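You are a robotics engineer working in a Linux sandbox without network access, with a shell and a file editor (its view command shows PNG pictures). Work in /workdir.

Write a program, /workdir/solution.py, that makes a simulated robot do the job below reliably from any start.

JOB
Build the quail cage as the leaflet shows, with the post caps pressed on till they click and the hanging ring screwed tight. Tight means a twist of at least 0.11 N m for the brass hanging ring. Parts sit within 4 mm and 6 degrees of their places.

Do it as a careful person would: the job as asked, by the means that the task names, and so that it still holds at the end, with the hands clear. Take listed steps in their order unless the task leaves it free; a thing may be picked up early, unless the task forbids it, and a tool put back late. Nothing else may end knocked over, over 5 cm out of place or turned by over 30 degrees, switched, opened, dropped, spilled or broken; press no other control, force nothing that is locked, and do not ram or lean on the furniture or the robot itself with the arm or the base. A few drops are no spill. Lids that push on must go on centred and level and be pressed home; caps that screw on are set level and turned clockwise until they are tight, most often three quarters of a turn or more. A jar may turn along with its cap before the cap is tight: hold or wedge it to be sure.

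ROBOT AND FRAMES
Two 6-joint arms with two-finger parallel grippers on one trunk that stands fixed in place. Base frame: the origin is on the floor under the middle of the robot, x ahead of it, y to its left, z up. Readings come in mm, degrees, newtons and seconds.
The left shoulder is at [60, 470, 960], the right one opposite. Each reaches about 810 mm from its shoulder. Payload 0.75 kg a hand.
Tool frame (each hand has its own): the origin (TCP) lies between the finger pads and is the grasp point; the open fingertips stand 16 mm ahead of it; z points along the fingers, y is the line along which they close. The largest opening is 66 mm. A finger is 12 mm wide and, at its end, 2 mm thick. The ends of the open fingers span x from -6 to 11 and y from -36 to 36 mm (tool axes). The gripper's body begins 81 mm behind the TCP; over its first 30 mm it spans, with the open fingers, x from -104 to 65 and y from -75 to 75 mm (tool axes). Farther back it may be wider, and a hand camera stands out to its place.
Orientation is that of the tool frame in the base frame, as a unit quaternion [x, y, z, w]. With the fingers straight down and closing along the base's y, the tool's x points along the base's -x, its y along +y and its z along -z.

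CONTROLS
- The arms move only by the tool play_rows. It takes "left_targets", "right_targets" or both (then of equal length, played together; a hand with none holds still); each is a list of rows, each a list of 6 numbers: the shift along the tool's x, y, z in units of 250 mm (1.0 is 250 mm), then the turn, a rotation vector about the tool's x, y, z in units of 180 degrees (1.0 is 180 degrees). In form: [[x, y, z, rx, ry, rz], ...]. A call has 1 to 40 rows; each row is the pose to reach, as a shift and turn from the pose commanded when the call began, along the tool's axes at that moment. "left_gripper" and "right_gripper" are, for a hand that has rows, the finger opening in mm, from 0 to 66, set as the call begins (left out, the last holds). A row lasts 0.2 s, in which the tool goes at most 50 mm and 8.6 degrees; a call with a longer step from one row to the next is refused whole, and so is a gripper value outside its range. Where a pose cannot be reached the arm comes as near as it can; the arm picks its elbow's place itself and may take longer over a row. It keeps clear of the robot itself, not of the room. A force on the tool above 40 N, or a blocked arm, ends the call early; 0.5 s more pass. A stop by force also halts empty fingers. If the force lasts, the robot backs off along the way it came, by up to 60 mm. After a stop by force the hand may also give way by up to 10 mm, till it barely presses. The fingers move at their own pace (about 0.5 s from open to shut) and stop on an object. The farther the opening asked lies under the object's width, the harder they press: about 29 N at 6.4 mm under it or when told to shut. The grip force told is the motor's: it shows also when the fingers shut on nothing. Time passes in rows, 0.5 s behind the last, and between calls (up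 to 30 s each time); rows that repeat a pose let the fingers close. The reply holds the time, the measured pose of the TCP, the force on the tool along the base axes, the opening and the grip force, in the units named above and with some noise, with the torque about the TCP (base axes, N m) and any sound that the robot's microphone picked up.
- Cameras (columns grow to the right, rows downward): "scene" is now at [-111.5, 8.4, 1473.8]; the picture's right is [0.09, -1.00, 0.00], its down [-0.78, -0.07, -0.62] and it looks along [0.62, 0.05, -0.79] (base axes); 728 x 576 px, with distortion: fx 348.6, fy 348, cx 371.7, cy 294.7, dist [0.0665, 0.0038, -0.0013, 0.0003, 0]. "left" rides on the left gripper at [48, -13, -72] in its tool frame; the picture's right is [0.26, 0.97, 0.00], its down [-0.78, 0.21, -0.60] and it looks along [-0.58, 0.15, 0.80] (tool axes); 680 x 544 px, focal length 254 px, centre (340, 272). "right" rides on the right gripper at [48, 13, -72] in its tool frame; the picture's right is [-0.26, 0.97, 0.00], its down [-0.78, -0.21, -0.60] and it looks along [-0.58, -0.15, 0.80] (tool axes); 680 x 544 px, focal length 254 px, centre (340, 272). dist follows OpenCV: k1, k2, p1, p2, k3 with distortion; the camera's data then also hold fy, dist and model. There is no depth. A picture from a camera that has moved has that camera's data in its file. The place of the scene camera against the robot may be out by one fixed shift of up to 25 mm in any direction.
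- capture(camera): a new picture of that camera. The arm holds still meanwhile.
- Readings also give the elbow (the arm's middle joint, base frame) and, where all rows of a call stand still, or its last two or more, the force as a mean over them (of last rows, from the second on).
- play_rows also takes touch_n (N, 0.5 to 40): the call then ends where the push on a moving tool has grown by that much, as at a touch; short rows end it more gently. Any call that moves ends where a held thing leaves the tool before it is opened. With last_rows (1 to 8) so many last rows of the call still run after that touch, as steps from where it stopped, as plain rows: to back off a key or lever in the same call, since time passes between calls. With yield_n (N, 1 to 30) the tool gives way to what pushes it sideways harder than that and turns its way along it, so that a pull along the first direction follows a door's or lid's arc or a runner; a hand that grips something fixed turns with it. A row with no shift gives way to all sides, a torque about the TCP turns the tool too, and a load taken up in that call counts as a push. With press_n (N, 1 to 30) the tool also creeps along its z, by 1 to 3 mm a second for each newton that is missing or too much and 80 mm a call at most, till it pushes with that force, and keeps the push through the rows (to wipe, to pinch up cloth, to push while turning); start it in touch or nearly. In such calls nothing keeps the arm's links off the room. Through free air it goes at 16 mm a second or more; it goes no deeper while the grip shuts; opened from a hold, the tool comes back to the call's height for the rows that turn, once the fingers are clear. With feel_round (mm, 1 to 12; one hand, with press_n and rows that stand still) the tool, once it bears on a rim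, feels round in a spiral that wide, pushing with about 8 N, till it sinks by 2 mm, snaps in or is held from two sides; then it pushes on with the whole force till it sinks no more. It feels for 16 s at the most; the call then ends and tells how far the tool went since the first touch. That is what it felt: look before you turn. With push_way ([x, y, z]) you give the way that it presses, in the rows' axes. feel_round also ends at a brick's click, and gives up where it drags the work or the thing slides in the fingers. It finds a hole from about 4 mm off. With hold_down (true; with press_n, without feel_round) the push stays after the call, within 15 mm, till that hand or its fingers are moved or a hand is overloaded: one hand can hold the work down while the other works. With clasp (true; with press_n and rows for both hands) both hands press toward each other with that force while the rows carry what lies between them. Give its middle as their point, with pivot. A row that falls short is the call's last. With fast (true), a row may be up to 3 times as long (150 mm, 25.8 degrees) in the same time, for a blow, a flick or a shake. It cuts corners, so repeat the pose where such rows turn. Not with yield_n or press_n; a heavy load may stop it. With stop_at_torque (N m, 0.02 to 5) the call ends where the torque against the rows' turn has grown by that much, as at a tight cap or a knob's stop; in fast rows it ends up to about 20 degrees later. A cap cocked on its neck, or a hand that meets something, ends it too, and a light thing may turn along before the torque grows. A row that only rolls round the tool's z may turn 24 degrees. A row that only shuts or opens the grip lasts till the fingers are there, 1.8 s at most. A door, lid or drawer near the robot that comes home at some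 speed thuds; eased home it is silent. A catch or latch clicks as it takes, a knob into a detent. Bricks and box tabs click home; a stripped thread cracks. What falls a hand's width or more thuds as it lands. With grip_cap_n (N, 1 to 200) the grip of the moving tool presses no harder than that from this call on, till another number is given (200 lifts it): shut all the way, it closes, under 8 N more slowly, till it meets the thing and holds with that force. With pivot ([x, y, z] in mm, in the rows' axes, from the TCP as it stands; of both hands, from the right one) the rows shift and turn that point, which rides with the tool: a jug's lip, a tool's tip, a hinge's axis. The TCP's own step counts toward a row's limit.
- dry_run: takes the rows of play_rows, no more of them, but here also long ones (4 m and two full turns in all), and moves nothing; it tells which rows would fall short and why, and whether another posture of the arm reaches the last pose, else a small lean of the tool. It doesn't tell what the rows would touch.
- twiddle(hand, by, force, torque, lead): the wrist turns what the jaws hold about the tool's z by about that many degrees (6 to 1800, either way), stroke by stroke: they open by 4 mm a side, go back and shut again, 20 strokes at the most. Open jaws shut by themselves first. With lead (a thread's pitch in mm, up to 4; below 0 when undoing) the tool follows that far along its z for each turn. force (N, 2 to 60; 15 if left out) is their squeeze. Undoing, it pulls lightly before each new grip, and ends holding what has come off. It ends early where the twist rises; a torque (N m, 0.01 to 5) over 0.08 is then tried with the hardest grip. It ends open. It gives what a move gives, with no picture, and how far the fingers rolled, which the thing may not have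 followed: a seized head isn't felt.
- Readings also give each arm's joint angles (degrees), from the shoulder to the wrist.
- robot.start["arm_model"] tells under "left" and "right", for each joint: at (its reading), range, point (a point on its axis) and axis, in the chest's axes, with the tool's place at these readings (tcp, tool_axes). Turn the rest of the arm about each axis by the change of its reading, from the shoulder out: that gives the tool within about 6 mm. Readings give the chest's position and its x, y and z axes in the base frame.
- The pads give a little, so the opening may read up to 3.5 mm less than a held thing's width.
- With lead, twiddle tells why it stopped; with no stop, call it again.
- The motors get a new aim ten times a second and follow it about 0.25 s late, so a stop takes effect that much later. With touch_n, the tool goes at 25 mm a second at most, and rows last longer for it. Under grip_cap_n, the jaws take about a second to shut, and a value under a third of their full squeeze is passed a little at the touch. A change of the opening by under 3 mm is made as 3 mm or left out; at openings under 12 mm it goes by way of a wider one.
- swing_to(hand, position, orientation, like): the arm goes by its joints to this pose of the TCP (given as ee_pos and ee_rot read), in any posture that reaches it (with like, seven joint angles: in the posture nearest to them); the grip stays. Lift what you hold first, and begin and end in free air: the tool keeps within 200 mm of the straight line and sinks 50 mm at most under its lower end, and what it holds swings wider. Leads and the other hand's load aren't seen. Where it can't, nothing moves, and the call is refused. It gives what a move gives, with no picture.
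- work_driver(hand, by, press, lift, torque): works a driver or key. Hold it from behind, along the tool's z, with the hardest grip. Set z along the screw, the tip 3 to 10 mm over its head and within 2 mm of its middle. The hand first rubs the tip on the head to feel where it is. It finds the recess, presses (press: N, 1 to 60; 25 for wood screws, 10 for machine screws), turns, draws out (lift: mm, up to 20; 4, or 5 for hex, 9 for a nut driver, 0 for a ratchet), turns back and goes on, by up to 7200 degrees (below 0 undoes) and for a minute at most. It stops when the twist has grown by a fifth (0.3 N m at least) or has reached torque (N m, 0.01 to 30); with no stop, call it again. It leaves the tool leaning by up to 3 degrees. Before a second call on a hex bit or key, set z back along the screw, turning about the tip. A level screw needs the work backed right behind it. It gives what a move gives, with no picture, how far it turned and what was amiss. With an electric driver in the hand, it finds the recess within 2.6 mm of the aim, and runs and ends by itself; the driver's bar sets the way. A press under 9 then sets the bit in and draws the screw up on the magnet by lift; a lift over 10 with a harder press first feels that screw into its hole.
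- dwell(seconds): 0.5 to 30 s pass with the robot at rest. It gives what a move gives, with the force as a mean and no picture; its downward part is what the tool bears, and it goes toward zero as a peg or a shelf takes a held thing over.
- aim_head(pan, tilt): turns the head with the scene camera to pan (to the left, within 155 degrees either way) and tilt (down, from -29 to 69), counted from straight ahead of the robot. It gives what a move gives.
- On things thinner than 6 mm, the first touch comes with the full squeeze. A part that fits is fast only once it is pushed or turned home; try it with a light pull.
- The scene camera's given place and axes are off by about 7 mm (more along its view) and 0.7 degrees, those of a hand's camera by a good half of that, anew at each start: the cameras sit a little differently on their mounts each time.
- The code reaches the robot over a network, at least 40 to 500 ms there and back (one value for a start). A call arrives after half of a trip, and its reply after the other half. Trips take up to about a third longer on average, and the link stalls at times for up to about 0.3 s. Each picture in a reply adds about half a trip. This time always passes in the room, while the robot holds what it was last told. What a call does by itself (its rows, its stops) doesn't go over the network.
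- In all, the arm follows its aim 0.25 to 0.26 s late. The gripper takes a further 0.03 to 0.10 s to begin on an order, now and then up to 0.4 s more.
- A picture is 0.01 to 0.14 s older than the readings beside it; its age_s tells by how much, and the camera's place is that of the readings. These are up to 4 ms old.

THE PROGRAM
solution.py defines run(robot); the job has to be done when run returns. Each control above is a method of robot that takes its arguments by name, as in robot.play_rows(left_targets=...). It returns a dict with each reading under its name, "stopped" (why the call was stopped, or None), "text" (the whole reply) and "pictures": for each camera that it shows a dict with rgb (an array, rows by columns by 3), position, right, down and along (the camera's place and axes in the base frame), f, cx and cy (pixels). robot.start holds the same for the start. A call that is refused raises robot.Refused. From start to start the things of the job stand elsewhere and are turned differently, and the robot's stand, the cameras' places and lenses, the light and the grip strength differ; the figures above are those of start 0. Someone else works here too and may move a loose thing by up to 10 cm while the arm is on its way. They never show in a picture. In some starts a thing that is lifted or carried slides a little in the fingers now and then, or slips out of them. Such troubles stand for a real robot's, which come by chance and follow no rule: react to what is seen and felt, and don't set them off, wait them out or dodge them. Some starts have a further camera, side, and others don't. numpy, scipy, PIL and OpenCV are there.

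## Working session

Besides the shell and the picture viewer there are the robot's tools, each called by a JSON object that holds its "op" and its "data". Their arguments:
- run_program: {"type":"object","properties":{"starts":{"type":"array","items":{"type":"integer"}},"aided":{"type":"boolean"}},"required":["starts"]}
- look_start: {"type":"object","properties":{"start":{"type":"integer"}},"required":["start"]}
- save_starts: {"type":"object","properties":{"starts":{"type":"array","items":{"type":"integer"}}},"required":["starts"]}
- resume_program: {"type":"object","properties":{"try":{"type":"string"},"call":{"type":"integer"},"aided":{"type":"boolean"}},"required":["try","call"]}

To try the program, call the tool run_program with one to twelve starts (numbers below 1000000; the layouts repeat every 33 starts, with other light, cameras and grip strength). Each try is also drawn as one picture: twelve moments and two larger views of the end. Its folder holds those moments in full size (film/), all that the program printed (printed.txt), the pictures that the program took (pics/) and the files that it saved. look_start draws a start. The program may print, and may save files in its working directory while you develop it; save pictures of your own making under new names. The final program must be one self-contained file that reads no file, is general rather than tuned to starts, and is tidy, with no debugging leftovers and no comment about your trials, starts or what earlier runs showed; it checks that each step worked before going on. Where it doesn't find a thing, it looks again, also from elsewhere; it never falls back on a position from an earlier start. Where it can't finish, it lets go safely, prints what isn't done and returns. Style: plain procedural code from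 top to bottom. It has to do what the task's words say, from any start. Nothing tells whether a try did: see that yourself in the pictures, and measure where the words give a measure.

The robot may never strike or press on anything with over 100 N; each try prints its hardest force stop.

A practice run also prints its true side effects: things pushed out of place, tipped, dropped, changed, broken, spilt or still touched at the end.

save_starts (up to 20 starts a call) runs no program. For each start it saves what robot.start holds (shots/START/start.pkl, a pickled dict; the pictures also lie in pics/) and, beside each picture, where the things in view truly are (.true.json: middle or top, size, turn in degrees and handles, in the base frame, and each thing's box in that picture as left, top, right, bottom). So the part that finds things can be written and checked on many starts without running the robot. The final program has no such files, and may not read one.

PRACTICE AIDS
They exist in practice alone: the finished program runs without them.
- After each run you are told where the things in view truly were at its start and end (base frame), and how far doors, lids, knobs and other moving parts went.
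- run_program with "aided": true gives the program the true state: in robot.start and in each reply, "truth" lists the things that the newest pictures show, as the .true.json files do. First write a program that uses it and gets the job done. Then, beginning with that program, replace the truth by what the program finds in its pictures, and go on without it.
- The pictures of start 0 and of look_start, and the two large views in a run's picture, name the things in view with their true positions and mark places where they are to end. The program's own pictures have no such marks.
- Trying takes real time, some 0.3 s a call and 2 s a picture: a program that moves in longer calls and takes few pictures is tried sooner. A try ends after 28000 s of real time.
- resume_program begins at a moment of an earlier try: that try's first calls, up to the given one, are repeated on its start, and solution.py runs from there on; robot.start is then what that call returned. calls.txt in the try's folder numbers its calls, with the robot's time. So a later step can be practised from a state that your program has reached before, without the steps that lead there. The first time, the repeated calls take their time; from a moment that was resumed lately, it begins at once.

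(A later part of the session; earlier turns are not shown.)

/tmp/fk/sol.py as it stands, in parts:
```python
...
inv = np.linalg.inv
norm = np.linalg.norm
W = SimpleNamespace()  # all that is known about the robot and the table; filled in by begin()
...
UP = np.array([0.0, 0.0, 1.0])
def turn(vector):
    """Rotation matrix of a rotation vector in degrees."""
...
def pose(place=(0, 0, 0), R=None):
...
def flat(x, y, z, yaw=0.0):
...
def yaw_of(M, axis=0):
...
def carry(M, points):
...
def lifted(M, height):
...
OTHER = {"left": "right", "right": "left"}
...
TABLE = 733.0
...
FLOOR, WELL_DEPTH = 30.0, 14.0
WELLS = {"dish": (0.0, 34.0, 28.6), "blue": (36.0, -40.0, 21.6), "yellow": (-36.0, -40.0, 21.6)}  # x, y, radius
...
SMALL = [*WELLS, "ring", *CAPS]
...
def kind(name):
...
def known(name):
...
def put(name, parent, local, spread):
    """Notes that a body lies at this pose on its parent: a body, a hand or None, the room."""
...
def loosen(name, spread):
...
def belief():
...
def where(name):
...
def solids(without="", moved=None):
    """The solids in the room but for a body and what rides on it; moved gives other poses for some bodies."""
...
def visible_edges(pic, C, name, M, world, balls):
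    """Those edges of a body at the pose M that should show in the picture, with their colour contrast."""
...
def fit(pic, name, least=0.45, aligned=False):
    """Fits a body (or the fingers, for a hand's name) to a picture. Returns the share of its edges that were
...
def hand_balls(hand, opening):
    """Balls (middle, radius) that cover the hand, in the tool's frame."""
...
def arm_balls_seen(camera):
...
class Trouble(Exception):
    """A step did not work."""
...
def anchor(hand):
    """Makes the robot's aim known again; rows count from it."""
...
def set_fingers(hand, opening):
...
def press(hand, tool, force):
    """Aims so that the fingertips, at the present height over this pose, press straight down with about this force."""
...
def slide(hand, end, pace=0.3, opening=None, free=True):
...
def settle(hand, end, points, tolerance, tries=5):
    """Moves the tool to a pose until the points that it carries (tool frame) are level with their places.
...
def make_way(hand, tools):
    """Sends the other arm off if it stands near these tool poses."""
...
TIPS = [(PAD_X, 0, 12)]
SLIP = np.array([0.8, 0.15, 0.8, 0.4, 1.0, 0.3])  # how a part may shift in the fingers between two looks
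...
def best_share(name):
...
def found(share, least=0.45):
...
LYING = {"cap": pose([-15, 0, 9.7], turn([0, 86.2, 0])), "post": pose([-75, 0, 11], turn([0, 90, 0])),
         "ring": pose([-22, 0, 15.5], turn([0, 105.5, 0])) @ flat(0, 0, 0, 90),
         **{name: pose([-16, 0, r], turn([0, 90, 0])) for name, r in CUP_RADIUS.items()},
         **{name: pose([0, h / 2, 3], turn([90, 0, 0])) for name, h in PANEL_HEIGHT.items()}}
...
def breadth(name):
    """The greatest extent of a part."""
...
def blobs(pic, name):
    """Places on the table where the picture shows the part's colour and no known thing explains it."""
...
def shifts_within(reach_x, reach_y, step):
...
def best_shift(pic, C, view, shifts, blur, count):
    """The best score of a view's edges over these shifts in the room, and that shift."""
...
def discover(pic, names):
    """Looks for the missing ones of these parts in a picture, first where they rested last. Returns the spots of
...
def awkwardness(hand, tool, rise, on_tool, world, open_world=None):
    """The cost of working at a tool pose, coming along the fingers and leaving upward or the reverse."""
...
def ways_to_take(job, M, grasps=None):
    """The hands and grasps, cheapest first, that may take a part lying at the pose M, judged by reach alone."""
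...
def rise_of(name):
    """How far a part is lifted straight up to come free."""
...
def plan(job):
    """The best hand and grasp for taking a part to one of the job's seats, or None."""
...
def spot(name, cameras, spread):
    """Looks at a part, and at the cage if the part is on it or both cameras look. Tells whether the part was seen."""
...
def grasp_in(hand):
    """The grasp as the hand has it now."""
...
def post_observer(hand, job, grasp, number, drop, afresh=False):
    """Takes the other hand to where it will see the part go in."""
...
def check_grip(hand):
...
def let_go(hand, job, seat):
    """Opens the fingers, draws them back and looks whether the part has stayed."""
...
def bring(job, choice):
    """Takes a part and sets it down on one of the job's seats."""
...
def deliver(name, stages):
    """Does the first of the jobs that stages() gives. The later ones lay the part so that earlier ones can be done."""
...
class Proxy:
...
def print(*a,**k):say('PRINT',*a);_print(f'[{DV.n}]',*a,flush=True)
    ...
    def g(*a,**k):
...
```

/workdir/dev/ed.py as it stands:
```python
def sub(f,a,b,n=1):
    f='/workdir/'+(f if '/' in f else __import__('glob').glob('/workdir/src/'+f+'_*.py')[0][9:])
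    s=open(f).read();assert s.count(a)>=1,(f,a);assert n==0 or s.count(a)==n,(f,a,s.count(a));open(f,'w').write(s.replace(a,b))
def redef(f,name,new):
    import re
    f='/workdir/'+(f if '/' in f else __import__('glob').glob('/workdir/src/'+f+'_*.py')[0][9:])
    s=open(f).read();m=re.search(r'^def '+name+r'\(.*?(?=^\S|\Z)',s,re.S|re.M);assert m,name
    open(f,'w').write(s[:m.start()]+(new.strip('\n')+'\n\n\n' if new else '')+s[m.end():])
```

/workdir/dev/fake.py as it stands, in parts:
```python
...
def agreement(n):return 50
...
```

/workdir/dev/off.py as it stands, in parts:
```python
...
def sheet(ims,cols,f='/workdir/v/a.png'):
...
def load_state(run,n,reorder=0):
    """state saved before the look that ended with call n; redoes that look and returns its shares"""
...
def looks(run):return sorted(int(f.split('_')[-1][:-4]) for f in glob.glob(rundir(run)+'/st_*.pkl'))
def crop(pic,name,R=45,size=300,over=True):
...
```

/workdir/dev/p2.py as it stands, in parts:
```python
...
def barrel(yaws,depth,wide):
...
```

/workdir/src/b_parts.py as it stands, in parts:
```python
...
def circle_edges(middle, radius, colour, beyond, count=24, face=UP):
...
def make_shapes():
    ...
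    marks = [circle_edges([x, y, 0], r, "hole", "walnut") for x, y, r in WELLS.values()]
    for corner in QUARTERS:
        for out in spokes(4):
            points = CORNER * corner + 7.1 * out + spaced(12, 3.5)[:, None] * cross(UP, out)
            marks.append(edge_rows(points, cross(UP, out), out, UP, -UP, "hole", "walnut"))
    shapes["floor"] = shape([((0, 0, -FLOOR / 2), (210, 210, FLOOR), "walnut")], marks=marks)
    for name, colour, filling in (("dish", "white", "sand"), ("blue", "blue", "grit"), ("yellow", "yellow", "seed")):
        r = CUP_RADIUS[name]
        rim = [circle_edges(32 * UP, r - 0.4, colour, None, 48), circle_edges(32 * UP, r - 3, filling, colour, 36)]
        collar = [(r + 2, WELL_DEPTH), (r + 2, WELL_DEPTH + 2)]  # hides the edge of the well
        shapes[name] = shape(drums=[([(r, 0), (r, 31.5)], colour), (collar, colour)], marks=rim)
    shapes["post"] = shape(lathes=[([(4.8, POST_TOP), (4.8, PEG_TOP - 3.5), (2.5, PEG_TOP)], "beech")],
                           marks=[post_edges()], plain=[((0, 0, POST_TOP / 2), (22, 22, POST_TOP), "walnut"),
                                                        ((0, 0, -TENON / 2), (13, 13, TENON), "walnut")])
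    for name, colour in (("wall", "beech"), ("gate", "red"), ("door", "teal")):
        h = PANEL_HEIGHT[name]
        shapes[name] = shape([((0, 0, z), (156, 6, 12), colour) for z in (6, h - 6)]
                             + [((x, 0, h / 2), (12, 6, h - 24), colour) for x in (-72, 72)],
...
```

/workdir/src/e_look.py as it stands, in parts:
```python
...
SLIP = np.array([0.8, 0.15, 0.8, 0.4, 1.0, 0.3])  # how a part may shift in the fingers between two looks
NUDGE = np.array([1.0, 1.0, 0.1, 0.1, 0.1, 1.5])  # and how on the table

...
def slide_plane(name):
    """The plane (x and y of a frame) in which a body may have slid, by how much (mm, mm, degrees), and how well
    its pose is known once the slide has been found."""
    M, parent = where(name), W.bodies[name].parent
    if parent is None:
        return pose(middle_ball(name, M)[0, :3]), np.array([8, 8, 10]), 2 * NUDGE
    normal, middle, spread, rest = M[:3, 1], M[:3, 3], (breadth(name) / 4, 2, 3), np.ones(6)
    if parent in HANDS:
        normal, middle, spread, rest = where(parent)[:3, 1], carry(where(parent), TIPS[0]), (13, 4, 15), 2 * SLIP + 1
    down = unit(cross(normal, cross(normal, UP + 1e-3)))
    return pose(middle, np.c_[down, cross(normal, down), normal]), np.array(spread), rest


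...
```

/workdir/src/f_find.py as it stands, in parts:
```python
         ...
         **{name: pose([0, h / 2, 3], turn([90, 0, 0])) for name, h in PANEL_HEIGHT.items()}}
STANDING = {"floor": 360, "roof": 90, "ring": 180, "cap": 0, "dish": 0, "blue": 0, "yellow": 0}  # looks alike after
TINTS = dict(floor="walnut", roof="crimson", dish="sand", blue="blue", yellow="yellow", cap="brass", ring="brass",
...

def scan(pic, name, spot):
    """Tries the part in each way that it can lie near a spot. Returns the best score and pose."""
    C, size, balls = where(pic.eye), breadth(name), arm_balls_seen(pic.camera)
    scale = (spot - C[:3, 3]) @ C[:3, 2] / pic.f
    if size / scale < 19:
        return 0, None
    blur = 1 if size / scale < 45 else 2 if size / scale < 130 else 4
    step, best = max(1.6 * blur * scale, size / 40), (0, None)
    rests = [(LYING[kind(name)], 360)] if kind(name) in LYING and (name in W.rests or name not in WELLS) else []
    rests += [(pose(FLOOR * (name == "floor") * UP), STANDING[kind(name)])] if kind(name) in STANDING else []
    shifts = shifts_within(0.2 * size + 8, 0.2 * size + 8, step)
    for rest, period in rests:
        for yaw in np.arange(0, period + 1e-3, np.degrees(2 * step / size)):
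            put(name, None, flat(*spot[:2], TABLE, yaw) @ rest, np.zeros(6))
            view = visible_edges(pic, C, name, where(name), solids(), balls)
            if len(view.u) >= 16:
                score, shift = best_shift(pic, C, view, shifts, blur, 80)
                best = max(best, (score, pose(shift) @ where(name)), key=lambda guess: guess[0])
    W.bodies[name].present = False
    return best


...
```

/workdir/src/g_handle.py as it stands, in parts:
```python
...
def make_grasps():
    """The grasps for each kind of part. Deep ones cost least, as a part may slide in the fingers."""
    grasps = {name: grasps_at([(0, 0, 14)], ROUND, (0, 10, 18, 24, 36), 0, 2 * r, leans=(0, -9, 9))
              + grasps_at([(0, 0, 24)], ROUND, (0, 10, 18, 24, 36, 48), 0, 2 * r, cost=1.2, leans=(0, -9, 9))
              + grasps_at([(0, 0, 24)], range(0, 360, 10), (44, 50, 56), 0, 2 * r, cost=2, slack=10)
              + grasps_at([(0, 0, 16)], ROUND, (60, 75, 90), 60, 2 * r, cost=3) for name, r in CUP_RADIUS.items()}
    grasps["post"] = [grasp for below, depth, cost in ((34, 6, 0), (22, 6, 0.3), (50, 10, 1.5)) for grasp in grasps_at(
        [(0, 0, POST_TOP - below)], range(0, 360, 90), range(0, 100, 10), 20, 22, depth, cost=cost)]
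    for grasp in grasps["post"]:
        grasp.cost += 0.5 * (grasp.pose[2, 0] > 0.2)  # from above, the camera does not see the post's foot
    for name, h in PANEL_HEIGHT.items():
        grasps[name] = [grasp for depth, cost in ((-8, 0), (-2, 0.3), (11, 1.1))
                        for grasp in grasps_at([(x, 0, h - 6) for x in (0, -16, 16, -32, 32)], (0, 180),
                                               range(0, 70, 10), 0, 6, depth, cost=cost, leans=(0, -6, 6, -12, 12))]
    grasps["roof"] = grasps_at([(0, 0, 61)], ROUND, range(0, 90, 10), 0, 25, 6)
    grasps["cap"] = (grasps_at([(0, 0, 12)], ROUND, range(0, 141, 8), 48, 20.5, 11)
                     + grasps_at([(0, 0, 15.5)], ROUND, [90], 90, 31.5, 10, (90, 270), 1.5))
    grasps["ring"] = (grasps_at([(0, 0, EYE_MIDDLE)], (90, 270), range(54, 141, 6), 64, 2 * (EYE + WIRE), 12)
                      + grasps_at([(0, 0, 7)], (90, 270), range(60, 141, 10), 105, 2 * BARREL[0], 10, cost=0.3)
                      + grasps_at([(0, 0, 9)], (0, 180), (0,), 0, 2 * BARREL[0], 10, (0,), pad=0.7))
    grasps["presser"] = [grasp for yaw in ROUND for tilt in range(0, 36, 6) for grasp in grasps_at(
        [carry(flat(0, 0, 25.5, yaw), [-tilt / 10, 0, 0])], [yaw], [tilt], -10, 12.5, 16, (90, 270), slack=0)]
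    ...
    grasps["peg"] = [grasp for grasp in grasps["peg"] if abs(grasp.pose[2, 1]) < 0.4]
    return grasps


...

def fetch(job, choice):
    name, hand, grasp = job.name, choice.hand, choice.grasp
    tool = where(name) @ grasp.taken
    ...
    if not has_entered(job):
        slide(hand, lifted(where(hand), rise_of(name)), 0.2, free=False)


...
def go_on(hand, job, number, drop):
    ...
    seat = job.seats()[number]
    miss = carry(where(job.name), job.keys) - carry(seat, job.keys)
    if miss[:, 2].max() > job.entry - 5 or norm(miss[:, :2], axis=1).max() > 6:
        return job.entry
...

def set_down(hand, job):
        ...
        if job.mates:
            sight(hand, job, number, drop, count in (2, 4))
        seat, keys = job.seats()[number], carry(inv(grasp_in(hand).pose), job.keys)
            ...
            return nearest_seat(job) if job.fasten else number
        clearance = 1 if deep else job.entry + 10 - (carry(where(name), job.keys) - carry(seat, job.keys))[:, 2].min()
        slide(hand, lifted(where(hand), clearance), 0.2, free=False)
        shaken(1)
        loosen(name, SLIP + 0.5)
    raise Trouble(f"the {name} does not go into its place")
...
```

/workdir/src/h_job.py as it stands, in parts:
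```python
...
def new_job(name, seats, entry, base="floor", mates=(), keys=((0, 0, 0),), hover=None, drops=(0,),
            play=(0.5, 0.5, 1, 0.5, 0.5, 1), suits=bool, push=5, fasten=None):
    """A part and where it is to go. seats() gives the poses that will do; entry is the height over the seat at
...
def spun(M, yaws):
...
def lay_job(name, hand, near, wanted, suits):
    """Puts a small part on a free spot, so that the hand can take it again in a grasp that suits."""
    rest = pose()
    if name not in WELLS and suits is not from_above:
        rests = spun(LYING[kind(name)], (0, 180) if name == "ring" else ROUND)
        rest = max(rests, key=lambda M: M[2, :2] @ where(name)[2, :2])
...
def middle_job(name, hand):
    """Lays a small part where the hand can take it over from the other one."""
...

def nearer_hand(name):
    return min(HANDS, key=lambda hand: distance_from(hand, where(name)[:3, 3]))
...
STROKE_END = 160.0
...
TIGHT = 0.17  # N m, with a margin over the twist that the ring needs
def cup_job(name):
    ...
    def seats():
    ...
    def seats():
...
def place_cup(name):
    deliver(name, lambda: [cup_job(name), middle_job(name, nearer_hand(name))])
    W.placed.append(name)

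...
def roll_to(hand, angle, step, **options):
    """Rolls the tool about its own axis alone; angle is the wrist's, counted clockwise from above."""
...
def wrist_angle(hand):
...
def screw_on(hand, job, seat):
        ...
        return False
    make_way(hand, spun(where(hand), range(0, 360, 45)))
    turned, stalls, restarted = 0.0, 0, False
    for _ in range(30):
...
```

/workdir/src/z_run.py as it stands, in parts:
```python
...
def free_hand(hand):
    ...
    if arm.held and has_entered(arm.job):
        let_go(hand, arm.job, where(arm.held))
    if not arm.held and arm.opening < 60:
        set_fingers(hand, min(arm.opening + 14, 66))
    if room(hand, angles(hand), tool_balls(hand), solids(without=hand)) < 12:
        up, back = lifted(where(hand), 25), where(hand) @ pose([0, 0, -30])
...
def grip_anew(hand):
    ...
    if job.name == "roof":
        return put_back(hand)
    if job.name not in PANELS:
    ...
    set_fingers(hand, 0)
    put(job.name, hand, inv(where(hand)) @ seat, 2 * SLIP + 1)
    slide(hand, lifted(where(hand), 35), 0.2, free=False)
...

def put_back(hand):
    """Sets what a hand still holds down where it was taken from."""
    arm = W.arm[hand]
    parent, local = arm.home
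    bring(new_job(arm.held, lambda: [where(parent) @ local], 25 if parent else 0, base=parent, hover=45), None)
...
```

```bash
cd /workdir && cat > /tmp/e1.py <<'EOF'
exec(open('dev/ed.py').read())
# ---- ring
redef('h','stroke','''
def note_ring(hand, seat):
    """Notes that the ring sits on its stud, turned as the hand has it. Returns the pose for gripping it there,
    well clear of the knob."""
    grasp = W.arm[hand].grasp
    M = seat @ flat(0, 0, 4, yaw_of(inv(seat) @ where(hand) @ inv(grasp.pose)))
    put("ring", "roof", inv(where("roof")) @ M, [0.5, 0.5, 3, 1, 1, 5])
    return M @ grasp.pose


def grip_ring(hand, seat):
    """Closes the open fingers on the ring's barrel. Returns the tool's pose."""
    arm, tool = W.arm[hand], note_ring(hand, seat)
    for count in range(5):
        if count or not arm.anchored:
            anchor(hand)
        slide(hand, tool, free=False)
        if settle(hand, tool, TIPS, 0.7, 4) < 1.2 + 0.3 * count:
            set_fingers(hand, 0)
            if 19 < arm.opening < 24.5:
                return tool
            set_fingers(hand, 52)
    raise Trouble("the fingers missed the ring on its stud")


def stroke(hand, seat, sense):
    """Grips the ring anew and turns it by up to half a turn, clockwise for the sense 1. Returns the angle, and
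    whether the ring resisted."""
    set_fingers(hand, 52)
    if sense * wrist_angle(hand) > STROKE_END - 140:
        roll_to(hand, wrist_angle(hand) - sense * 180, 8)
    press(hand, grip_ring(hand, seat), 4)
    start = sense * wrist_angle(hand)
    free = roll_to(hand, sense * min(start + 185, STROKE_END), 5, stop_at_torque=TIGHT if sense > 0 else 3 * TIGHT)
    note_ring(hand, seat)
    if not free and "torque" not in W.reply["stopped"]:
        raise Trouble("the hand is overloaded at the ring")
    return sense * wrist_angle(hand) - start, not free
''')
sub('h','''    make_way(hand, spun(where(hand), range(0, 360, 45)))
''','''    W.arm[hand].held = None
    note_ring(hand, seat)
    make_way(hand, spun(where(hand), range(0, 360, 45)))
''')
# ---- panels
sub('e','''NUDGE = np''','''SLID = np.array([2.5, 0.15, 2.5, 0.4, 3.0, 0.3])  # how well it is known again after a slide along the pads
NUDGE = np''')
sub('e','(13, 4, 15), 2 * SLIP + 1','(13, 4, 15), SLID')
sub('e','# and how on the table','# how a part may shift on the table')
sub('z','inv(where(hand)) @ seat, 2 * SLIP + 1)','inv(where(hand)) @ seat, SLID + 0.3)')
sub('g','loosen(name, SLIP + 0.5)','loosen(name, 0.6 * SLID)')
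redef('g','sight','''
def keys_off(job, seat):
    """By how much each of a part's keys is off its place on a seat."""
    return carry(where(job.name), job.keys) - carry(seat, job.keys)


def sight(hand, job, number, drop, afresh):
    """Looks at the held part and its mates, from further sides until the other hand's camera has seen them and,
    if afresh, until a new side changes little."""
    for count in range(3 + afresh if job.mates else 1):
        check_grip(hand)
        if job.mates and (afresh or count):
            post_observer(hand, job, grasp_in(hand), number, drop, afresh=True)
        before = keys_off(job, job.seats()[number])
        spot(job.name, [OTHER[hand], hand] if job.mates else [hand], SLIP * 0.7)
        change = norm((keys_off(job, job.seats()[number]) - before)[:, :2], axis=1).max()
        seen = job.mates and found(W.shares[OTHER[hand]][job.name]) and sum(
            found(best_share(mate), 0.4) for mate in job.mates) >= len(job.mates) / 2
        if seen and (change < 1.6 or not afresh):
            return
''')
sub('g','''    miss = carry(where(job.name), job.keys) - carry(seat, job.keys)
    if miss''','''    miss = keys_off(job, seat)
    if miss''')
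sub('g','''job.entry + 10 - (carry(where(name), job.keys) - carry(seat, job.keys))[:, 2].min()''','''job.entry + 10 - keys_off(job, seat)[:, 2].min()''')
sub('g','''sight(hand, job, number, drop, count in (2, 4))''','''sight(hand, job, number, drop, bool(rest > job.entry - 1 and wide or count in (2, 4)))''')
# ---- lifting out
sub('g','''        slide(hand, lifted(where(hand), rise_of(name)), 0.2, free=False)
''','''        swing = (home_of(hand) - where(name))[:3, 3] * [1, 1, 0]
        slide(hand, pose(swing + rise_of(name) * UP) @ where(hand), 0.2, free=False)
''')
sub('g','''def fetch(job, choice):
''','''def home_of(hand):
    """The pose from which the held part was taken."""
    parent, local = W.arm[hand].home
    return where(parent) @ local


def fetch(job, choice):
    """Takes a part and lifts it free, so that its foot goes straight up even if it swings in the fingers."""
''')
sub('z','''        let_go(hand, arm.job, where(arm.held))
''','''        let_go(hand, arm.job, where(arm.held))
    if arm.held and norm((where(arm.held) - home_of(hand))[:3, 3] * [0.3, 0.3, 1]) < 12:
        let_go(hand, home_job(hand), home_of(hand))
''')
redef('z','put_back','''
def put_back(hand):
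    bring(home_job(hand), None)
''')
sub('h','''def nearer_hand(name):''','''def home_job(hand):
    """Puts the held part back where it was taken from."""
    parent = W.arm[hand].home[0]
    return new_job(W.arm[hand].held, lambda: [home_of(hand)], 25 if parent else 0, base=parent, hover=45)


def nearer_hand(name):''')
EOF
python3 /tmp/e1.py && grep -n "discover\|PRINT" runs/023_start2/log.txt | tail -32 | cut -c1-200; cat dev/off.py
```

```text
6:[5 9s]   discover scene roof[ 523. -355.  733.] scans roo72
7:[5 9s]   discover scene floor[566.  23. 763.] scans flo81
11:[7 14s]   discover left dish[371.  11. 733.] blue[301. -61. 733.] yellow[383.  98. 733.] cap 0[ 354. -116.  743.] scans dis37 dis73 dis16 dis17 blu68 yel74 yel46 yel26 rin35 rin34 rin37 cap43 cap77
14:[9 19s]   discover right cap 1[ 304. -466.  743.] cap 2[ 309. -232.  743.] scans rin31 rin36 cap59 cap60
17:[11 24s]   discover left ring[283. 283. 748.] scans rin57 rin35 rin59 cap35 cap26
20:[13 29s]   discover right cap 3[ 505. -131.  743.] scans cap66
419:[268 475s] PRINT Trying again: the right arm was stopped: stopped in row 11 (right hand): the held thing left the tool; the commanded pose is now the measured one
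424:[272 482s]   discover right scans cap72 cap67 cap73 cap65 cap59 blu81
427:[274 486s]   discover left scans
430:[277 493s]   discover right blue[ 326. -195.  754.] scans blu46
437:[282 510s]   discover right scans blu54
438:[282 510s] PRINT Trying again: the blue is not where it was
441:[284 514s]   discover right scans blu85
444:[286 519s]   discover right scans
447:[289 527s]   discover left scans
450:[292 534s]   discover right scans blu75
453:[294 538s]   discover left scans
456:[296 542s]   discover left scans
459:[299 549s]   discover right scans
462:[301 553s]   discover left scans
465:[303 556s]   discover left scans blu53
468:[305 561s]   discover right scans
471:[307 564s]   discover left scans
474:[309 569s]   discover right scans blu68
475:[309 569s] PRINT Trying again: not found: blue
478:[311 573s]   discover right scans blu73
481:[313 576s]   discover left blue[ 321. -168.  754.] scans blu87
484:[313 576s] PRINT Trying again: no grasp brings the blue to its place
487:[313 576s] PRINT Trying again: no grasp brings the blue to its place
490:[313 576s] PRINT STOPPED AS no grasp brings the blue to its place
511:[315 586s] PRINT FINISHED
# offline helpers on top of the real core
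import sys,glob,json,pickle,os,time
os.environ['OMP_NUM_THREADS']='1'
for f in sorted(glob.glob('/workdir/src/*.py')): exec(compile(open(f).read(),f,'exec'))
np.set_printoptions(precision=2,suppress=True,linewidth=200)
def loadpic(f):
    d=json.load(open(f[:-4]+'.json'));d['rgb']=cv2.imread(f)[:,:,::-1].copy();return d
def truth(st):
    T={}
    for f in sorted(glob.glob(f'/workdir/shots/{st}/pics/*.true.json')):
        for t in json.load(open(f))['things']:T[t['name'],tuple(t['centre'])]=t
    return list(T.values())
def overlay(pic,names=None,sc=1):
    im=cv2.resize(np.clip(pic.rgb,0,255).astype(np.uint8)[:,:,::-1],None,fx=sc,fy=sc,interpolation=cv2.INTER_CUBIC);C=where(pic.eye);w=solids();b=arm_balls_seen(pic.camera)
    for n in names or [n for n in W.bodies if known(n)]:
        v=visible_edges(pic,C,n,where(n),w,b)
        if not len(v.u):continue
        o,c=edge_offsets(pic,v,1.)
        for p,ok in zip(v.u,(c>0)&(abs(o)<1)):cv2.circle(im,tuple(int(a) for a in np.rint((p+.5)*sc-.5)),1 if sc>1 else 0,(0,255,0) if ok else (255,0,255),-1)
    cs=cv2.findContours(cv2.resize(pic.hidden.astype(np.uint8),None,fx=sc,fy=sc),cv2.RETR_LIST,cv2.CHAIN_APPROX_NONE)[0];cv2.drawContours(im,cs,-1,(0,255,255),1)
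    return im
def sheet(ims,cols,f='/workdir/v/a.png'):
    H=max(i.shape[0] for i in ims);Wd=max(i.shape[1] for i in ims);ims=[cv2.copyMakeBorder(i,0,H-i.shape[0],0,Wd-i.shape[1],0) for i in ims]
    while len(ims)%cols:ims.append(ims[0]*0)
    cv2.imwrite(f,np.vstack([np.hstack(ims[i:i+cols]) for i in range(0,len(ims),cols)]))
def rectify(pic,C,o,ax,ay,xr,yr,sc=6,grid=10):
    xs=np.arange(xr[0],xr[1],1/sc);ys=np.arange(yr[1],yr[0],-1/sc);X,Y=np.meshgrid(xs,ys)
    u=project(pic,C,np.array(o)+X[...,None]*np.array(ax)+Y[...,None]*np.array(ay)).astype(np.float32)
    im=np.clip(cv2.remap(pic.rgb,u,None,cv2.INTER_CUBIC)*1.25,0,255).astype(np.uint8)[:,:,::-1].copy();g=im.copy()
    for x in range(-(-xr[0]//grid)*grid,xr[1],grid):k=int(round((x-xr[0])*sc));cv2.line(g,(k,0),(k,9999),(0,255,0),1);cv2.putText(im,str(x),(k+1,10),0,.35,(0,255,255));cv2.putText(g,str(x),(k+1,10),0,.35,(0,255,255))
    for y in range(-(-yr[0]//grid)*grid,yr[1],grid):k=int(round((yr[1]-y)*sc));cv2.line(g,(0,k),(9999,k),(0,255,0),1);cv2.putText(im,str(y),(0,k-1),0,.35,(0,255,255));cv2.putText(g,str(y),(0,k-1),0,.35,(0,255,255))
    return cv2.addWeighted(im,.7,g,.3,0)
def from_truth(st):
    begin(SimpleNamespace(start=pickle.load(open(f'/workdir/shots/{st}/start.pkl','rb'))));T=truth(st);load_truth(T,.3);return T
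def feed(f,opening=66):
    h=f.split('_')[-1][:-4];d=loadpic(f);q=backward(h,camera_pose(d)@inv(W.arm[h].mount));note_joints(h,q);W.arm[h].opening=opening
    o=OTHER[h];W.arm[o].q=np.array([-30,-30,100,0,90,0.])
    return develop(h,d)
exec(open('/workdir/dev/tru.py').read())
def rundir(run):return glob.glob(f'/workdir/runs/{run}')[0] if glob.glob(f'/workdir/runs/{run}') else glob.glob(f'/workdir/runs/{run}*')[0]
def picfiles(d):
    caps=[int(l.split()[0]) for l in open(d+'/calls.txt') if 'capture' in l];fs=[f for f in sorted(glob.glob(d+'/pics/*.png'),key=lambda f:int(f.split('/')[-1].split('_')[0])) if '/000_' not in f]
    return dict(zip(caps[::-1],fs[::-1]))
def serve(d,n,cams):
    F=picfiles(d);P={c:loadpic(F[n-len(cams)+1+i]) for i,c in enumerate(cams)}
    W.robot=SimpleNamespace(capture=lambda camera:dict(pictures=P))
def load_ck(run,n=None):
    d=rundir(run);n=n or max(int(f.split('_')[-1][:-4]) for f in glob.glob(d+'/ck_*.pkl'))
    vars(W).update(pickle.load(open(f'{d}/ck_{n}.pkl','rb'))[1]);W.shapes=make_shapes();W.grasps=make_grasps();W.pics=[]
def load_state(run,n,reorder=0):
    """state saved before the look that ended with call n; redoes that look and returns its shares"""
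    d=rundir(run);n,st,cams,names,suspects=pickle.load(open(f'{d}/st_{n}.pkl','rb'));vars(W).update(st);W.shapes=make_shapes();W.grasps=make_grasps()
    if reorder:names=list(dict.fromkeys([a for a in landmarks() if a in names]+names))
    serve(d,n,cams);return look(cams,names,suspects)
def looks(run):return sorted(int(f.split('_')[-1][:-4]) for f in glob.glob(rundir(run)+'/st_*.pkl'))
def crop(pic,name,R=45,size=300,over=True):
    C=where(pic.eye);m=middle_ball(name,where(name))[0,:3];u0=project(pic,C,m);r=pic.f*R/max((m-C[:3,3])@C[:3,2],30);sc=size/2/r
    im=cv2.warpAffine(np.clip(pic.rgb,0,255).astype(np.uint8)[:,:,::-1].copy(),np.array([[sc,0,size/2-sc*u0[0]],[0,sc,size/2-sc*u0[1]]]),(size,size),flags=cv2.INTER_CUBIC)
    v=visible_edges(pic,C,name,where(name),solids(),arm_balls_seen(pic.camera))
    if len(v.u) and over:
        o,c=edge_offsets(pic,v,1.)
        for u,ok in zip(v.u,(c>0)&(abs(o)<1)):cv2.circle(im,tuple(((u-u0)*sc+size/2).astype(int).tolist()),1,(0,255,0) if ok else (255,0,255),-1)
    return im
def load_fk(L,n=None):
    d=f'/tmp/fk/{L}';n=n or max(int(f.split('_')[-1][:-4]) for f in glob.glob(d+'/ck_*.pkl'))
    vars(W).update(pickle.load(open(f'{d}/ck_{n}.pkl','rb'))[1]);W.shapes=make_shapes();W.grasps=make_grasps();W.pics=[]
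```

```bash
cd /workdir && cat > /tmp/t1.py <<'EOF'
exec(open('dev/off.py').read())
def scan1(pic,name,spot,rests):
    C, size, balls = where(pic.eye), breadth(name), arm_balls_seen(pic.camera)
    scale = (spot - C[:3, 3]) @ C[:3, 2] / pic.f
    if size / scale < 19: return 0, None
    blur = 1 if size / scale < 45 else 2 if size / scale < 130 else 4
    step, best = max(1.6 * blur * scale, size / 40), (0, None)
    shifts = shifts_within(0.2 * size + 8, 0.2 * size + 8, step)
    for rest, period in rests:
        for yaw in np.arange(0, period + 1e-3, np.degrees(2 * step / size)):
            put(name, None, flat(*spot[:2], TABLE, yaw) @ rest, np.zeros(6))
            view = visible_edges(pic, C, name, where(name), solids(), balls)
            if len(view.u) >= 16:
                score, shift = best_shift(pic, C, view, shifts, blur, 80)
                best = max(best, (score, pose(shift) @ where(name)), key=lambda guess: guess[0])
    W.bodies[name].present = False
    return best
ims=[]
def test(run,n,name):
    load_state(run,n);pic=W.pics[0]
    if name in W.bodies:W.bodies[name].present=False
    for spot in blobs(pic,name)[:1]:
        out=[]
        for rest in ((pose(),0),(LYING[name],360),(pose(31.5*UP,turn([180,0,0])),0)):
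            s,M=scan1(pic,name,spot,[rest])
            if M is None:out.append('-');continue
            b=belief();put(name,None,M,[5,5,.2,.1,.1,5]);sh=fit(pic,name,.55);out.append(f'{s*100:.0f}/{(sh or 0)*100:.0f}/{agreement(name):.0f}')
            if run=='023_start2' and n in(272,284,313):ims.append(crop(pic,name,40,220))
            W.bodies[name].present=False
            W.x,W.P=b[0],b[1]
        print(run,n,name,spot.round(),out)
for n in (272,277,282,284,292,303,309,311,313):
    test('023_start2',n,'blue')
for r in ('023_start2','023_start3','023_start6','023_start8'):
    for n in looks(r)[1:5]:
        for c in('blue','yellow'):
            try:test(r,n,c)
            except Exception as e:print(r,n,repr(e))
sheet(ims,3)
EOF
timeout 500 python3 /tmp/t1.py 2>&1 | tail -50
```

```text
023_start2 272 blue [ 307. -180.  748.] ['49/37/-22', '81/18/-17', '100/21/-1']
023_start2 277 blue [ 315. -187.  748.] ['28/50/3', '46/58/12', '48/62/17']
023_start2 282 blue [ 306. -171.  748.] ['31/33/-13', '54/42/-3', '76/65/22']
023_start2 284 blue [ 307. -175.  748.] ['49/51/-6', '85/30/-9', '99/51/-9']
023_start2 292 blue [ 306. -177.  748.] ['51/50/-3', '75/30/-8', '99/46/-1']
023_start2 303 blue [ 311. -164.  748.] ['29/50/6', '53/51/-2', '60/61/14']
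023_start2 309 blue [ 305. -177.  748.] ['40/26/-12', '68/47/-7', '69/40/-7']
023_start2 311 blue [ 305. -179.  748.] ['50/45/-17', '73/21/-13', '100/58/9']
023_start2 313 blue [ 320. -148.  748.] ['29/0/0', '87/94/9', '52/100/10']
023_start2 9 yellow [ 296. -235.  748.] ['46/24/-14', '36/21/-25', '20/15/-27']
023_start2 11 blue [299. -56. 748.] ['35/45/5', '44/49/5', '43/50/-3']
023_start2 11 yellow [384.  90. 748.] ['54/62/17', '40/29/-14', '33/35/-10']
023_start2 13 blue [300. -57. 748.] ['70/56/13', '59/39/-1', '80/71/22']
023_start2 13 yellow [379. 105. 748.] ['72/75/17', '54/52/1', '46/38/5']
023_start2 16 blue [293. -60. 748.] ['62/65/18', '53/42/2', '62/67/19']
023_start2 16 yellow [382. 103. 748.] ['67/75/29', '49/40/-3', '55/40/7']
023_start3 9 yellow [ 266. -483.  748.] ['36/24/-13', '28/25/-15', '29/25/-8']
023_start3 11 yellow [ 279. -148.  748.] ['78/75/28', '51/47/-3', '59/53/15']
023_start3 13 blue [324.  98. 748.] ['56/62/17', '42/35/-3', '50/57/12']
023_start3 15 blue [324.  97. 748.] ['57/57/15', '42/37/-2', '51/47/4']
023_start6 12 yellow [ 296. -192.  748.] ['70/62/19', '53/47/8', '51/53/2']
023_start6 15 blue [346. 191. 748.] ['45/51/8', '51/50/5', '53/41/13']
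023_start6 15 yellow [394. 491. 748.] ['52/36/-2', '51/37/-10', '42/36/-4']
023_start6 18 yellow [ 633. -247.  748.] ['40/29/-12', '33/27/-18', '22/22/-14']
023_start6 20 blue [344. 204. 748.] ['73/0/1', '42/0/-8', '33/30/-7']
023_start8 9 yellow [ 334. -365.  748.] ['43/27/-16', '33/24/-15', '25/11/-21']
023_start8 11 yellow [338. 377. 748.] ['94/99/48', '59/30/-7', '79/65/18']
023_start8 13 blue [389. 174. 748.] ['81/69/25', '57/42/-4', '74/60/15']
023_start8 15 yellow [345. 383. 748.] ['71/86/4', '54/50/0', '36/0/-6']
```

View /workdir/v/a.png

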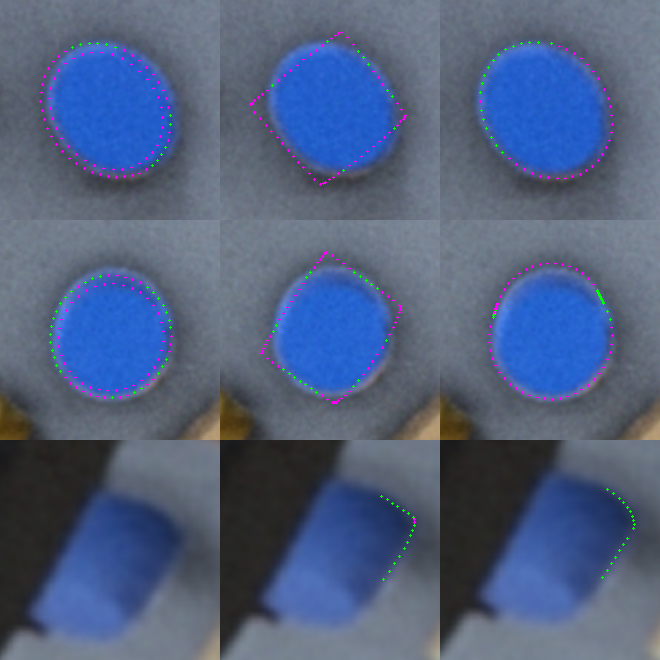

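```bash
cd /workdir && sed -n 48,94p src/b_parts.py && cat > /tmp/e2.py <<'EOF'
exec(open('dev/ed.py').read())
sub('b','''        rim = [circle_edges(32 * UP, r - 0.4, colour, None, 48), circle_edges(32 * UP, r - 3, filling, colour, 36)]
''','''        rim = [circle_edges(32 * UP, r - 0.4, colour, None, 48), circle_edges(32 * UP, r - 3, filling, colour, 36),
               circle_edges(0 * UP, r - 0.4, colour, "table", 60, -UP)]
''')
EOF
python3 /tmp/e2.py && timeout 500 python3 /tmp/t1.py 2>&1 | tail -50
```

```text
def spokes(count, phase=0.0):
    a = (np.arange(count) + phase) * 2 * np.pi / count
    return np.stack([np.cos(a), np.sin(a), 0 * a], 1)


def circle_edges(middle, radius, colour, beyond, count=24, face=UP):
    out = spokes(count)
    return edge_rows(middle + radius * out, cross(UP, out), out, face, -face, colour, beyond)


def lathe_edges(outline, colour, step=2.5):
    """Edges of a turned body whose outline is given as (radius, height) from the bottom up."""
    outline = np.array([(0, outline[0][1]), *outline, (0, outline[-1][1])], float)
    slopes = unit(np.diff(outline, axis=0))
    rows, out = [], spokes(48)
    for k in range(1, len(outline) - 1):
        rim = spokes(int(np.clip(3 * outline[k, 0], 6, 48)))
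        one, two = (dz * rim - dr * UP for dr, dz in slopes[k - 1:k + 1])
        rows.append(edge_rows(outline[k, 0] * rim + outline[k, 1] * UP, cross(UP, rim), one + two, one, two, colour))
    for k in range(1, len(outline) - 2):
        dr, dz = slopes[k]
        one, two = (dz * spokes(48, phase) - dr * UP for phase in (-0.5, 0.5))
        for t in spaced(norm(outline[k + 1] - outline[k]), step):
            r, z = (outline[k] + outline[k + 1]) / 2 + t * slopes[k]
            rows.append(edge_rows(r * out + z * UP, dr * out + dz * UP, one + two, one, two, colour))
    return np.vstack(rows)


def eye_edges():
    rows, across = [], np.array([0.0, 1.0, 0.0])
    for out in spokes(28)[:, [0, 2, 1]]:
        if out[2] > -0.8:
            normal, one, two = (spokes(16, phase)[:, :2] @ [out, across] for phase in (0, -0.5, 0.5))
            rows.append(edge_rows(EYE_MIDDLE * UP + EYE * out + WIRE * normal, cross(out, across), normal, one, two,
                                  "wire"))
    return np.vstack(rows)


def post_edges():
    """The corners of a post, its ends beside the grooves, and the lips of the grooves."""
    rows, heights = [], np.arange(2.0, POST_TOP, 5)[:, None] * UP
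    for out in spokes(4):
        side, ribs = cross(UP, out), np.array([-9.5, -7.5, -5.5, 5.5, 7.5, 9.5])[:, None]
        rows.append(edge_rows(11 * (out + side) + heights, UP, out + side, out, side, "walnut"))
        rows.append(edge_rows(11 * out + ribs * side, side, out - UP, out, -UP, "walnut"))
        rows.append(edge_rows(11 * out + ribs[[0, 1, 4, 5]] * side + POST_TOP * UP, side, out + UP, out, UP, "walnut"))
        rows += [edge_rows(11 * out + GROOVE / 2 * lip + heights[1:-3:2], UP, lip, out, -out, "hole", "walnut")
023_start2 272 blue [ 307. -180.  748.] ['49/37/-22', '81/18/-17', '100/47/5']
023_start2 277 blue [ 315. -187.  748.] ['28/50/3', '42/40/-1', '44/63/31']
023_start2 282 blue [ 306. -171.  748.] ['31/33/-13', '54/30/-17', '66/62/29']
023_start2 284 blue [ 307. -175.  748.] ['49/51/-6', '85/30/-9', '100/63/32']
023_start2 292 blue [ 306. -177.  748.] ['51/50/-3', '75/30/-8', '100/71/38']
023_start2 303 blue [ 311. -164.  748.] ['29/50/6', '57/52/-5', '44/30/-17']
023_start2 309 blue [ 305. -177.  748.] ['40/26/-12', '67/46/-8', '75/44/-22']
023_start2 311 blue [ 305. -179.  748.] ['50/45/-17', '73/21/-13', '100/73/35']
023_start2 313 blue [ 320. -148.  748.] ['29/0/0', '87/94/9', '53/100/10']
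023_start2 9 yellow [ 296. -235.  748.] ['46/24/-14', '36/21/-25', '26/18/-48']
023_start2 11 blue [299. -56. 748.] ['35/45/5', '43/33/6', '40/55/20']
023_start2 11 yellow [384.  90. 748.] ['54/62/17', '41/53/11', '41/48/2']
023_start2 13 blue [300. -57. 748.] ['70/56/13', '59/39/-1', '71/65/30']
023_start2 13 yellow [379. 105. 748.] ['72/75/17', '54/52/1', '51/46/13']
023_start2 16 blue [293. -60. 748.] ['62/65/18', '53/42/2', '62/60/24']
023_start2 16 yellow [382. 103. 748.] ['67/75/29', '49/40/-3', '55/62/30']
023_start3 9 yellow [ 266. -483.  748.] ['36/24/-13', '28/25/-15', '30/29/-15']
023_start3 11 yellow [ 279. -148.  748.] ['78/75/28', '51/47/-3', '55/46/-10']
023_start3 13 blue [324.  98. 748.] ['56/62/17', '42/35/-9', '50/64/31']
023_start3 15 blue [324.  97. 748.] ['57/57/15', '37/24/-9', '55/62/28']
023_start6 12 yellow [ 296. -192.  748.] ['70/62/19', '53/47/8', '54/54/2']
023_start6 15 blue [346. 191. 748.] ['45/51/8', '51/54/6', '40/48/0']
023_start6 15 yellow [394. 491. 748.] ['52/36/-2', '51/37/-10', '50/34/-4']
023_start6 18 yellow [ 633. -247.  748.] ['40/29/-12', '34/29/-22', '27/20/-28']
023_start6 20 blue [344. 204. 748.] ['73/0/1', '42/12/-3', '39/24/-9']
023_start8 9 yellow [ 334. -365.  748.] ['43/27/-16', '33/24/-15', '27/17/-44']
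023_start8 11 yellow [338. 377. 748.] ['94/99/48', '59/30/-7', '78/77/46']
023_start8 13 blue [389. 174. 748.] ['81/69/25', '57/42/-4', '73/72/38']
023_start8 15 yellow [345. 383. 748.] ['71/86/4', '54/50/0', '27/21/-7']
```

View /workdir/v/a.png

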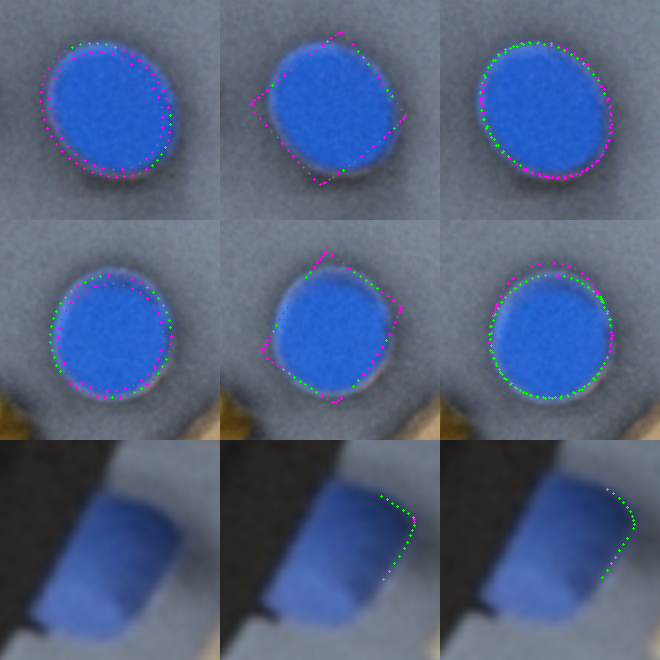

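```bash
cd /workdir && sed -i 's/circle_edges(0 \* UP, r - 0.4, colour, "table", 60, -UP)/circle_edges(0 * UP, r - 2, colour, "table", 60, -UP)/' src/b_parts.py && timeout 500 python3 /tmp/t1.py 2>&1 | head -16; cat dev/fk.sh; tail -5 /tmp/fk/1.out
```

```text
023_start2 272 blue [ 307. -180.  748.] ['49/37/-22', '81/18/-17', '100/47/-0']
023_start2 277 blue [ 315. -187.  748.] ['28/50/3', '44/40/1', '40/54/21']
023_start2 282 blue [ 306. -171.  748.] ['31/33/-13', '52/35/-8', '66/63/25']
023_start2 284 blue [ 307. -175.  748.] ['49/51/-6', '85/30/-9', '100/49/-1']
023_start2 292 blue [ 306. -177.  748.] ['51/50/-3', '75/30/-8', '99/54/22']
023_start2 303 blue [ 311. -164.  748.] ['29/50/6', '62/51/10', '45/36/-18']
023_start2 309 blue [ 305. -177.  748.] ['40/26/-12', '67/46/-8', '76/54/12']
023_start2 311 blue [ 305. -179.  748.] ['50/45/-17', '73/21/-13', '99/51/15']
023_start2 313 blue [ 320. -148.  748.] ['29/0/0', '87/94/9', '51/100/10']
023_start2 9 yellow [ 296. -235.  748.] ['46/24/-14', '36/21/-25', '29/14/-43']
023_start2 11 blue [299. -56. 748.] ['35/45/5', '43/33/6', '39/48/-2']
023_start2 11 yellow [384.  90. 748.] ['54/62/17', '40/29/-14', '43/43/-5']
023_start2 13 blue [300. -57. 748.] ['70/56/13', '59/39/-1', '54/40/-7']
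023_start2 13 yellow [379. 105. 748.] ['72/75/17', '54/52/1', '51/47/2']
023_start2 16 blue [293. -60. 748.] ['62/65/18', '53/42/2', '43/35/-12']
023_start2 16 yellow [382. 103. 748.] ['67/75/29', '49/40/-3', '59/42/-8']
#!/bin/bash
# fk.sh layouts... : dry kinematic runs from the surveyed states; one line each in /tmp/fk/L.out
cd /workdir; mkdir -p /tmp/fk; STOP= QUIET=1 DOG=900; (cat src/*.py dev/dog.py dev/tru.py dev/hook.py; echo "DOG=900;RESUME=''"; sed "s/@STOP@//;s/@QUIET@/1/" dev/t2.py) > /tmp/fk/sol.py
printf "%s\n" "$@" | OMP_NUM_THREADS=1 xargs -P 2 -I{} bash -c 'f=$(python3 -c "exec(open(\"/workdir/dev/lay.py\").read());print(layout_cks()[{}])"); rm -rf /tmp/fk/{}; mkdir -p /tmp/fk/{}; FKDIR=/tmp/fk/{} python3 dev/fake.py {} $f > /tmp/fk/{}.out 2>&1; rm -f /tmp/fk/{}/st_* /tmp/fk/{}/o_*'
[385] Trying again: no grasp brings the wall 0 to its place
[386] Trying again: no grasp brings the wall 0 to its place
[386] Trying again: no grasp brings the wall 0 to its place
[386] STOPPED AS no grasp brings the wall 0 to its place
[388] FINISHED
```

```bash
cd /workdir && cat > /tmp/e3.py <<'EOF'
exec(open('dev/ed.py').read())
sub('b','circle_edges(0 * UP, r - 2, colour','circle_edges(0 * UP, r - 0.6, colour')
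sub('f','''    rests = [(LYING[kind(name)], 360)] if kind(name) in LYING and (name in W.rests or name not in WELLS) else []
    rests += [(pose(FLOOR * (name == "floor") * UP), STANDING[kind(name)])] if kind(name) in STANDING else []
    shifts = shifts_within(0.2 * size + 8, 0.2 * size + 8, step)
    for rest, period in rests:
''','''    shifts = shifts_within(0.2 * size + 8, 0.2 * size + 8, step)
    for rest, period, trust in ways_to_lie(name):
''')
sub('f','best = max(best, (score, pose(shift) @ where(name))','best = max(best, (trust * score, pose(shift) @ where(name))')
sub('f','''def scan(pic, name, spot):''','''def ways_to_lie(name):
    """The poses in which a part may rest on the table, each with the turn after which it looks alike and with a
    weight. A cup stands upright unless it has been handled."""
    ways = [(pose(FLOOR * (name == "floor") * UP), STANDING[kind(name)], 1)] if kind(name) in STANDING else []
    if name in WELLS:
        return ways + [(LYING[name], 360, 0.85), (UPTURNED, 0, 0.85)] * (name in W.rests)
    return ways + ([(LYING[kind(name)], 360, 1)] if kind(name) in LYING else [])


def scan(pic, name, spot):''')
sub('f','''STANDING = {''','''UPTURNED = pose(32 * UP, turn([180, 0, 0]))
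STANDING = {''')
sub('g','ROUND, (60, 75, 90), 60, 2 * r, cost=3)','ROUND, (60, 75, 90, 125, 140), 60, 2 * r, cost=3)')
sub('h','''    if name not in WELLS and suits is not from_above:
''','''    if where(name)[2, 2] < -0.7 if name in WELLS else suits is not from_above:
''')
sub('h','''"""Puts a small part on a free spot, so that the hand can take it again in a grasp that suits."""''','''"""Puts a small part on a free spot, so that the hand can take it again in a grasp that suits. A cup is stood
    upright, but an upturned one is first laid on its side."""''')
sub('h','''    deliver(name, lambda: [cup_job(name), middle_job(name, nearer_hand(name))])
''','''    deliver(name, lambda: [cup_job(name)] + [middle_job(name, nearer_hand(name))] * 2)
''')
EOF
python3 /tmp/e3.py; cat > /tmp/t2.py <<'EOF'
exec(open('dev/off.py').read())
load_state('023_start2',292);W.bodies['blue'].present=False;discover(W.pics[0],['blue']);print(known('blue'),where('blue').round(2))
import time
for k in range(3):
    t=time.time()
    for j in [cup_job('blue'),middle_job('blue',nearer_hand('blue'))]:
        c=plan(j);print(k,c and (c.hand,c.cost,np.degrees(np.arccos(-c.grasp.pose[2,2]))),time.time()-t)
        if c:break
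    if not c:break
    M=j.seats()[c.seat];print(M.round(2));put('blue',None,M,np.ones(6))
    if j.mates:break
EOF
timeout 500 python3 /tmp/t2.py
```

```text
True [[   1.     -0.     -0.    310.26]
 [  -0.     -1.     -0.   -176.58]
 [  -0.      0.     -1.    765.  ]
 [   0.      0.      0.      1.  ]]
0 None 0.17714357376098633
0 None 0.47359657287597656
```

```bash
cd /workdir && cat > /tmp/t2.py <<'EOF'
exec(open('dev/off.py').read())
load_state('023_start2',292);W.bodies['blue'].present=False;discover(W.pics[0],['blue'])
print(where('racks')[:3,3],where('floor')[:3,3],[(n,where(n)[:2,3].round()) for n in SMALL if known(n)])
import time
M0=where('blue')
job=middle_job('blue','right');print(len(job.seats()),[s[:2,3].round() for s in job.seats()[::12]])
world=solids(without='blue');ow=solids()
ws=ways_to_take(job,M0);print(len(ws))
ok=[(h,g,q) for _,_,h,g,q in ws if awkwardness(h,M0@g.taken,35,hand_balls(h,g.girth),world,ow)<9];print(len(ok),[(h,round(np.degrees(np.arccos(-g.pose[2,2])))) for h,g,q in ok][:10])
for p in [(310,-177),(330,-300),(450,-330),(350,300),(550,100),(550,-80),(300,400)]:
  put('blue',None,pose([*p,0])@pose(-M0[:3,3]*[1,1,0])@M0,np.ones(6))
  for k in range(3):
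    t=time.time()
    for j in [cup_job('blue'),middle_job('blue',nearer_hand('blue'))]:
        c=plan(j)
        if c:break
    print(p,k,bool(j.mates),c and (c.hand,round(c.cost,1),round(np.degrees(np.arccos(-c.grasp.pose[2,2])))),round(time.time()-t,1))
    if not c or j.mates:break
    M=j.seats()[c.seat];put('blue',None,M,np.ones(6))
EOF
timeout 500 python3 /tmp/t2.py
```

```text
[ -3.96  -7.36 732.95] [337.22  57.47 762.39] [('dish', array([337.,  23.])), ('blue', array([ 310., -177.])), ('yellow', array([436., 453.])), ('ring', array([282., 284.])), ('cap 0', array([590., 475.])), ('cap 1', array([ 307., -464.])), ('cap 2', array([ 311., -233.])), ('cap 3', array([ 497., -582.]))]
60 [array([ 280., -107.]), array([ 280., -167.]), array([480.,  -7.]), array([460., -87.]), array([520., -47.])]
109
13 [('right', 140), ('right', 140), ('right', 140), ('right', 140), ('right', 140), ('right', 140), ('right', 140), ('right', 140), ('left', 140), ('left', 140)]
(310, -177) 0 False None 0.5
(330, -300) 0 False None 0.6
(450, -330) 0 False None 0.2
(350, 300) 0 False None 0.2
(550, 100) 0 False ('left', np.float64(6.1), 140) 0.2
(550, 100) 1 True ('left', np.float64(4.7), 56) 0.7
(550, -80) 0 False ('right', np.float64(5.7), 140) 0.2
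(550, -80) 1 True ('left', np.float64(3.5), 48) 0.3
(300, 400) 0 False None 0.3
```

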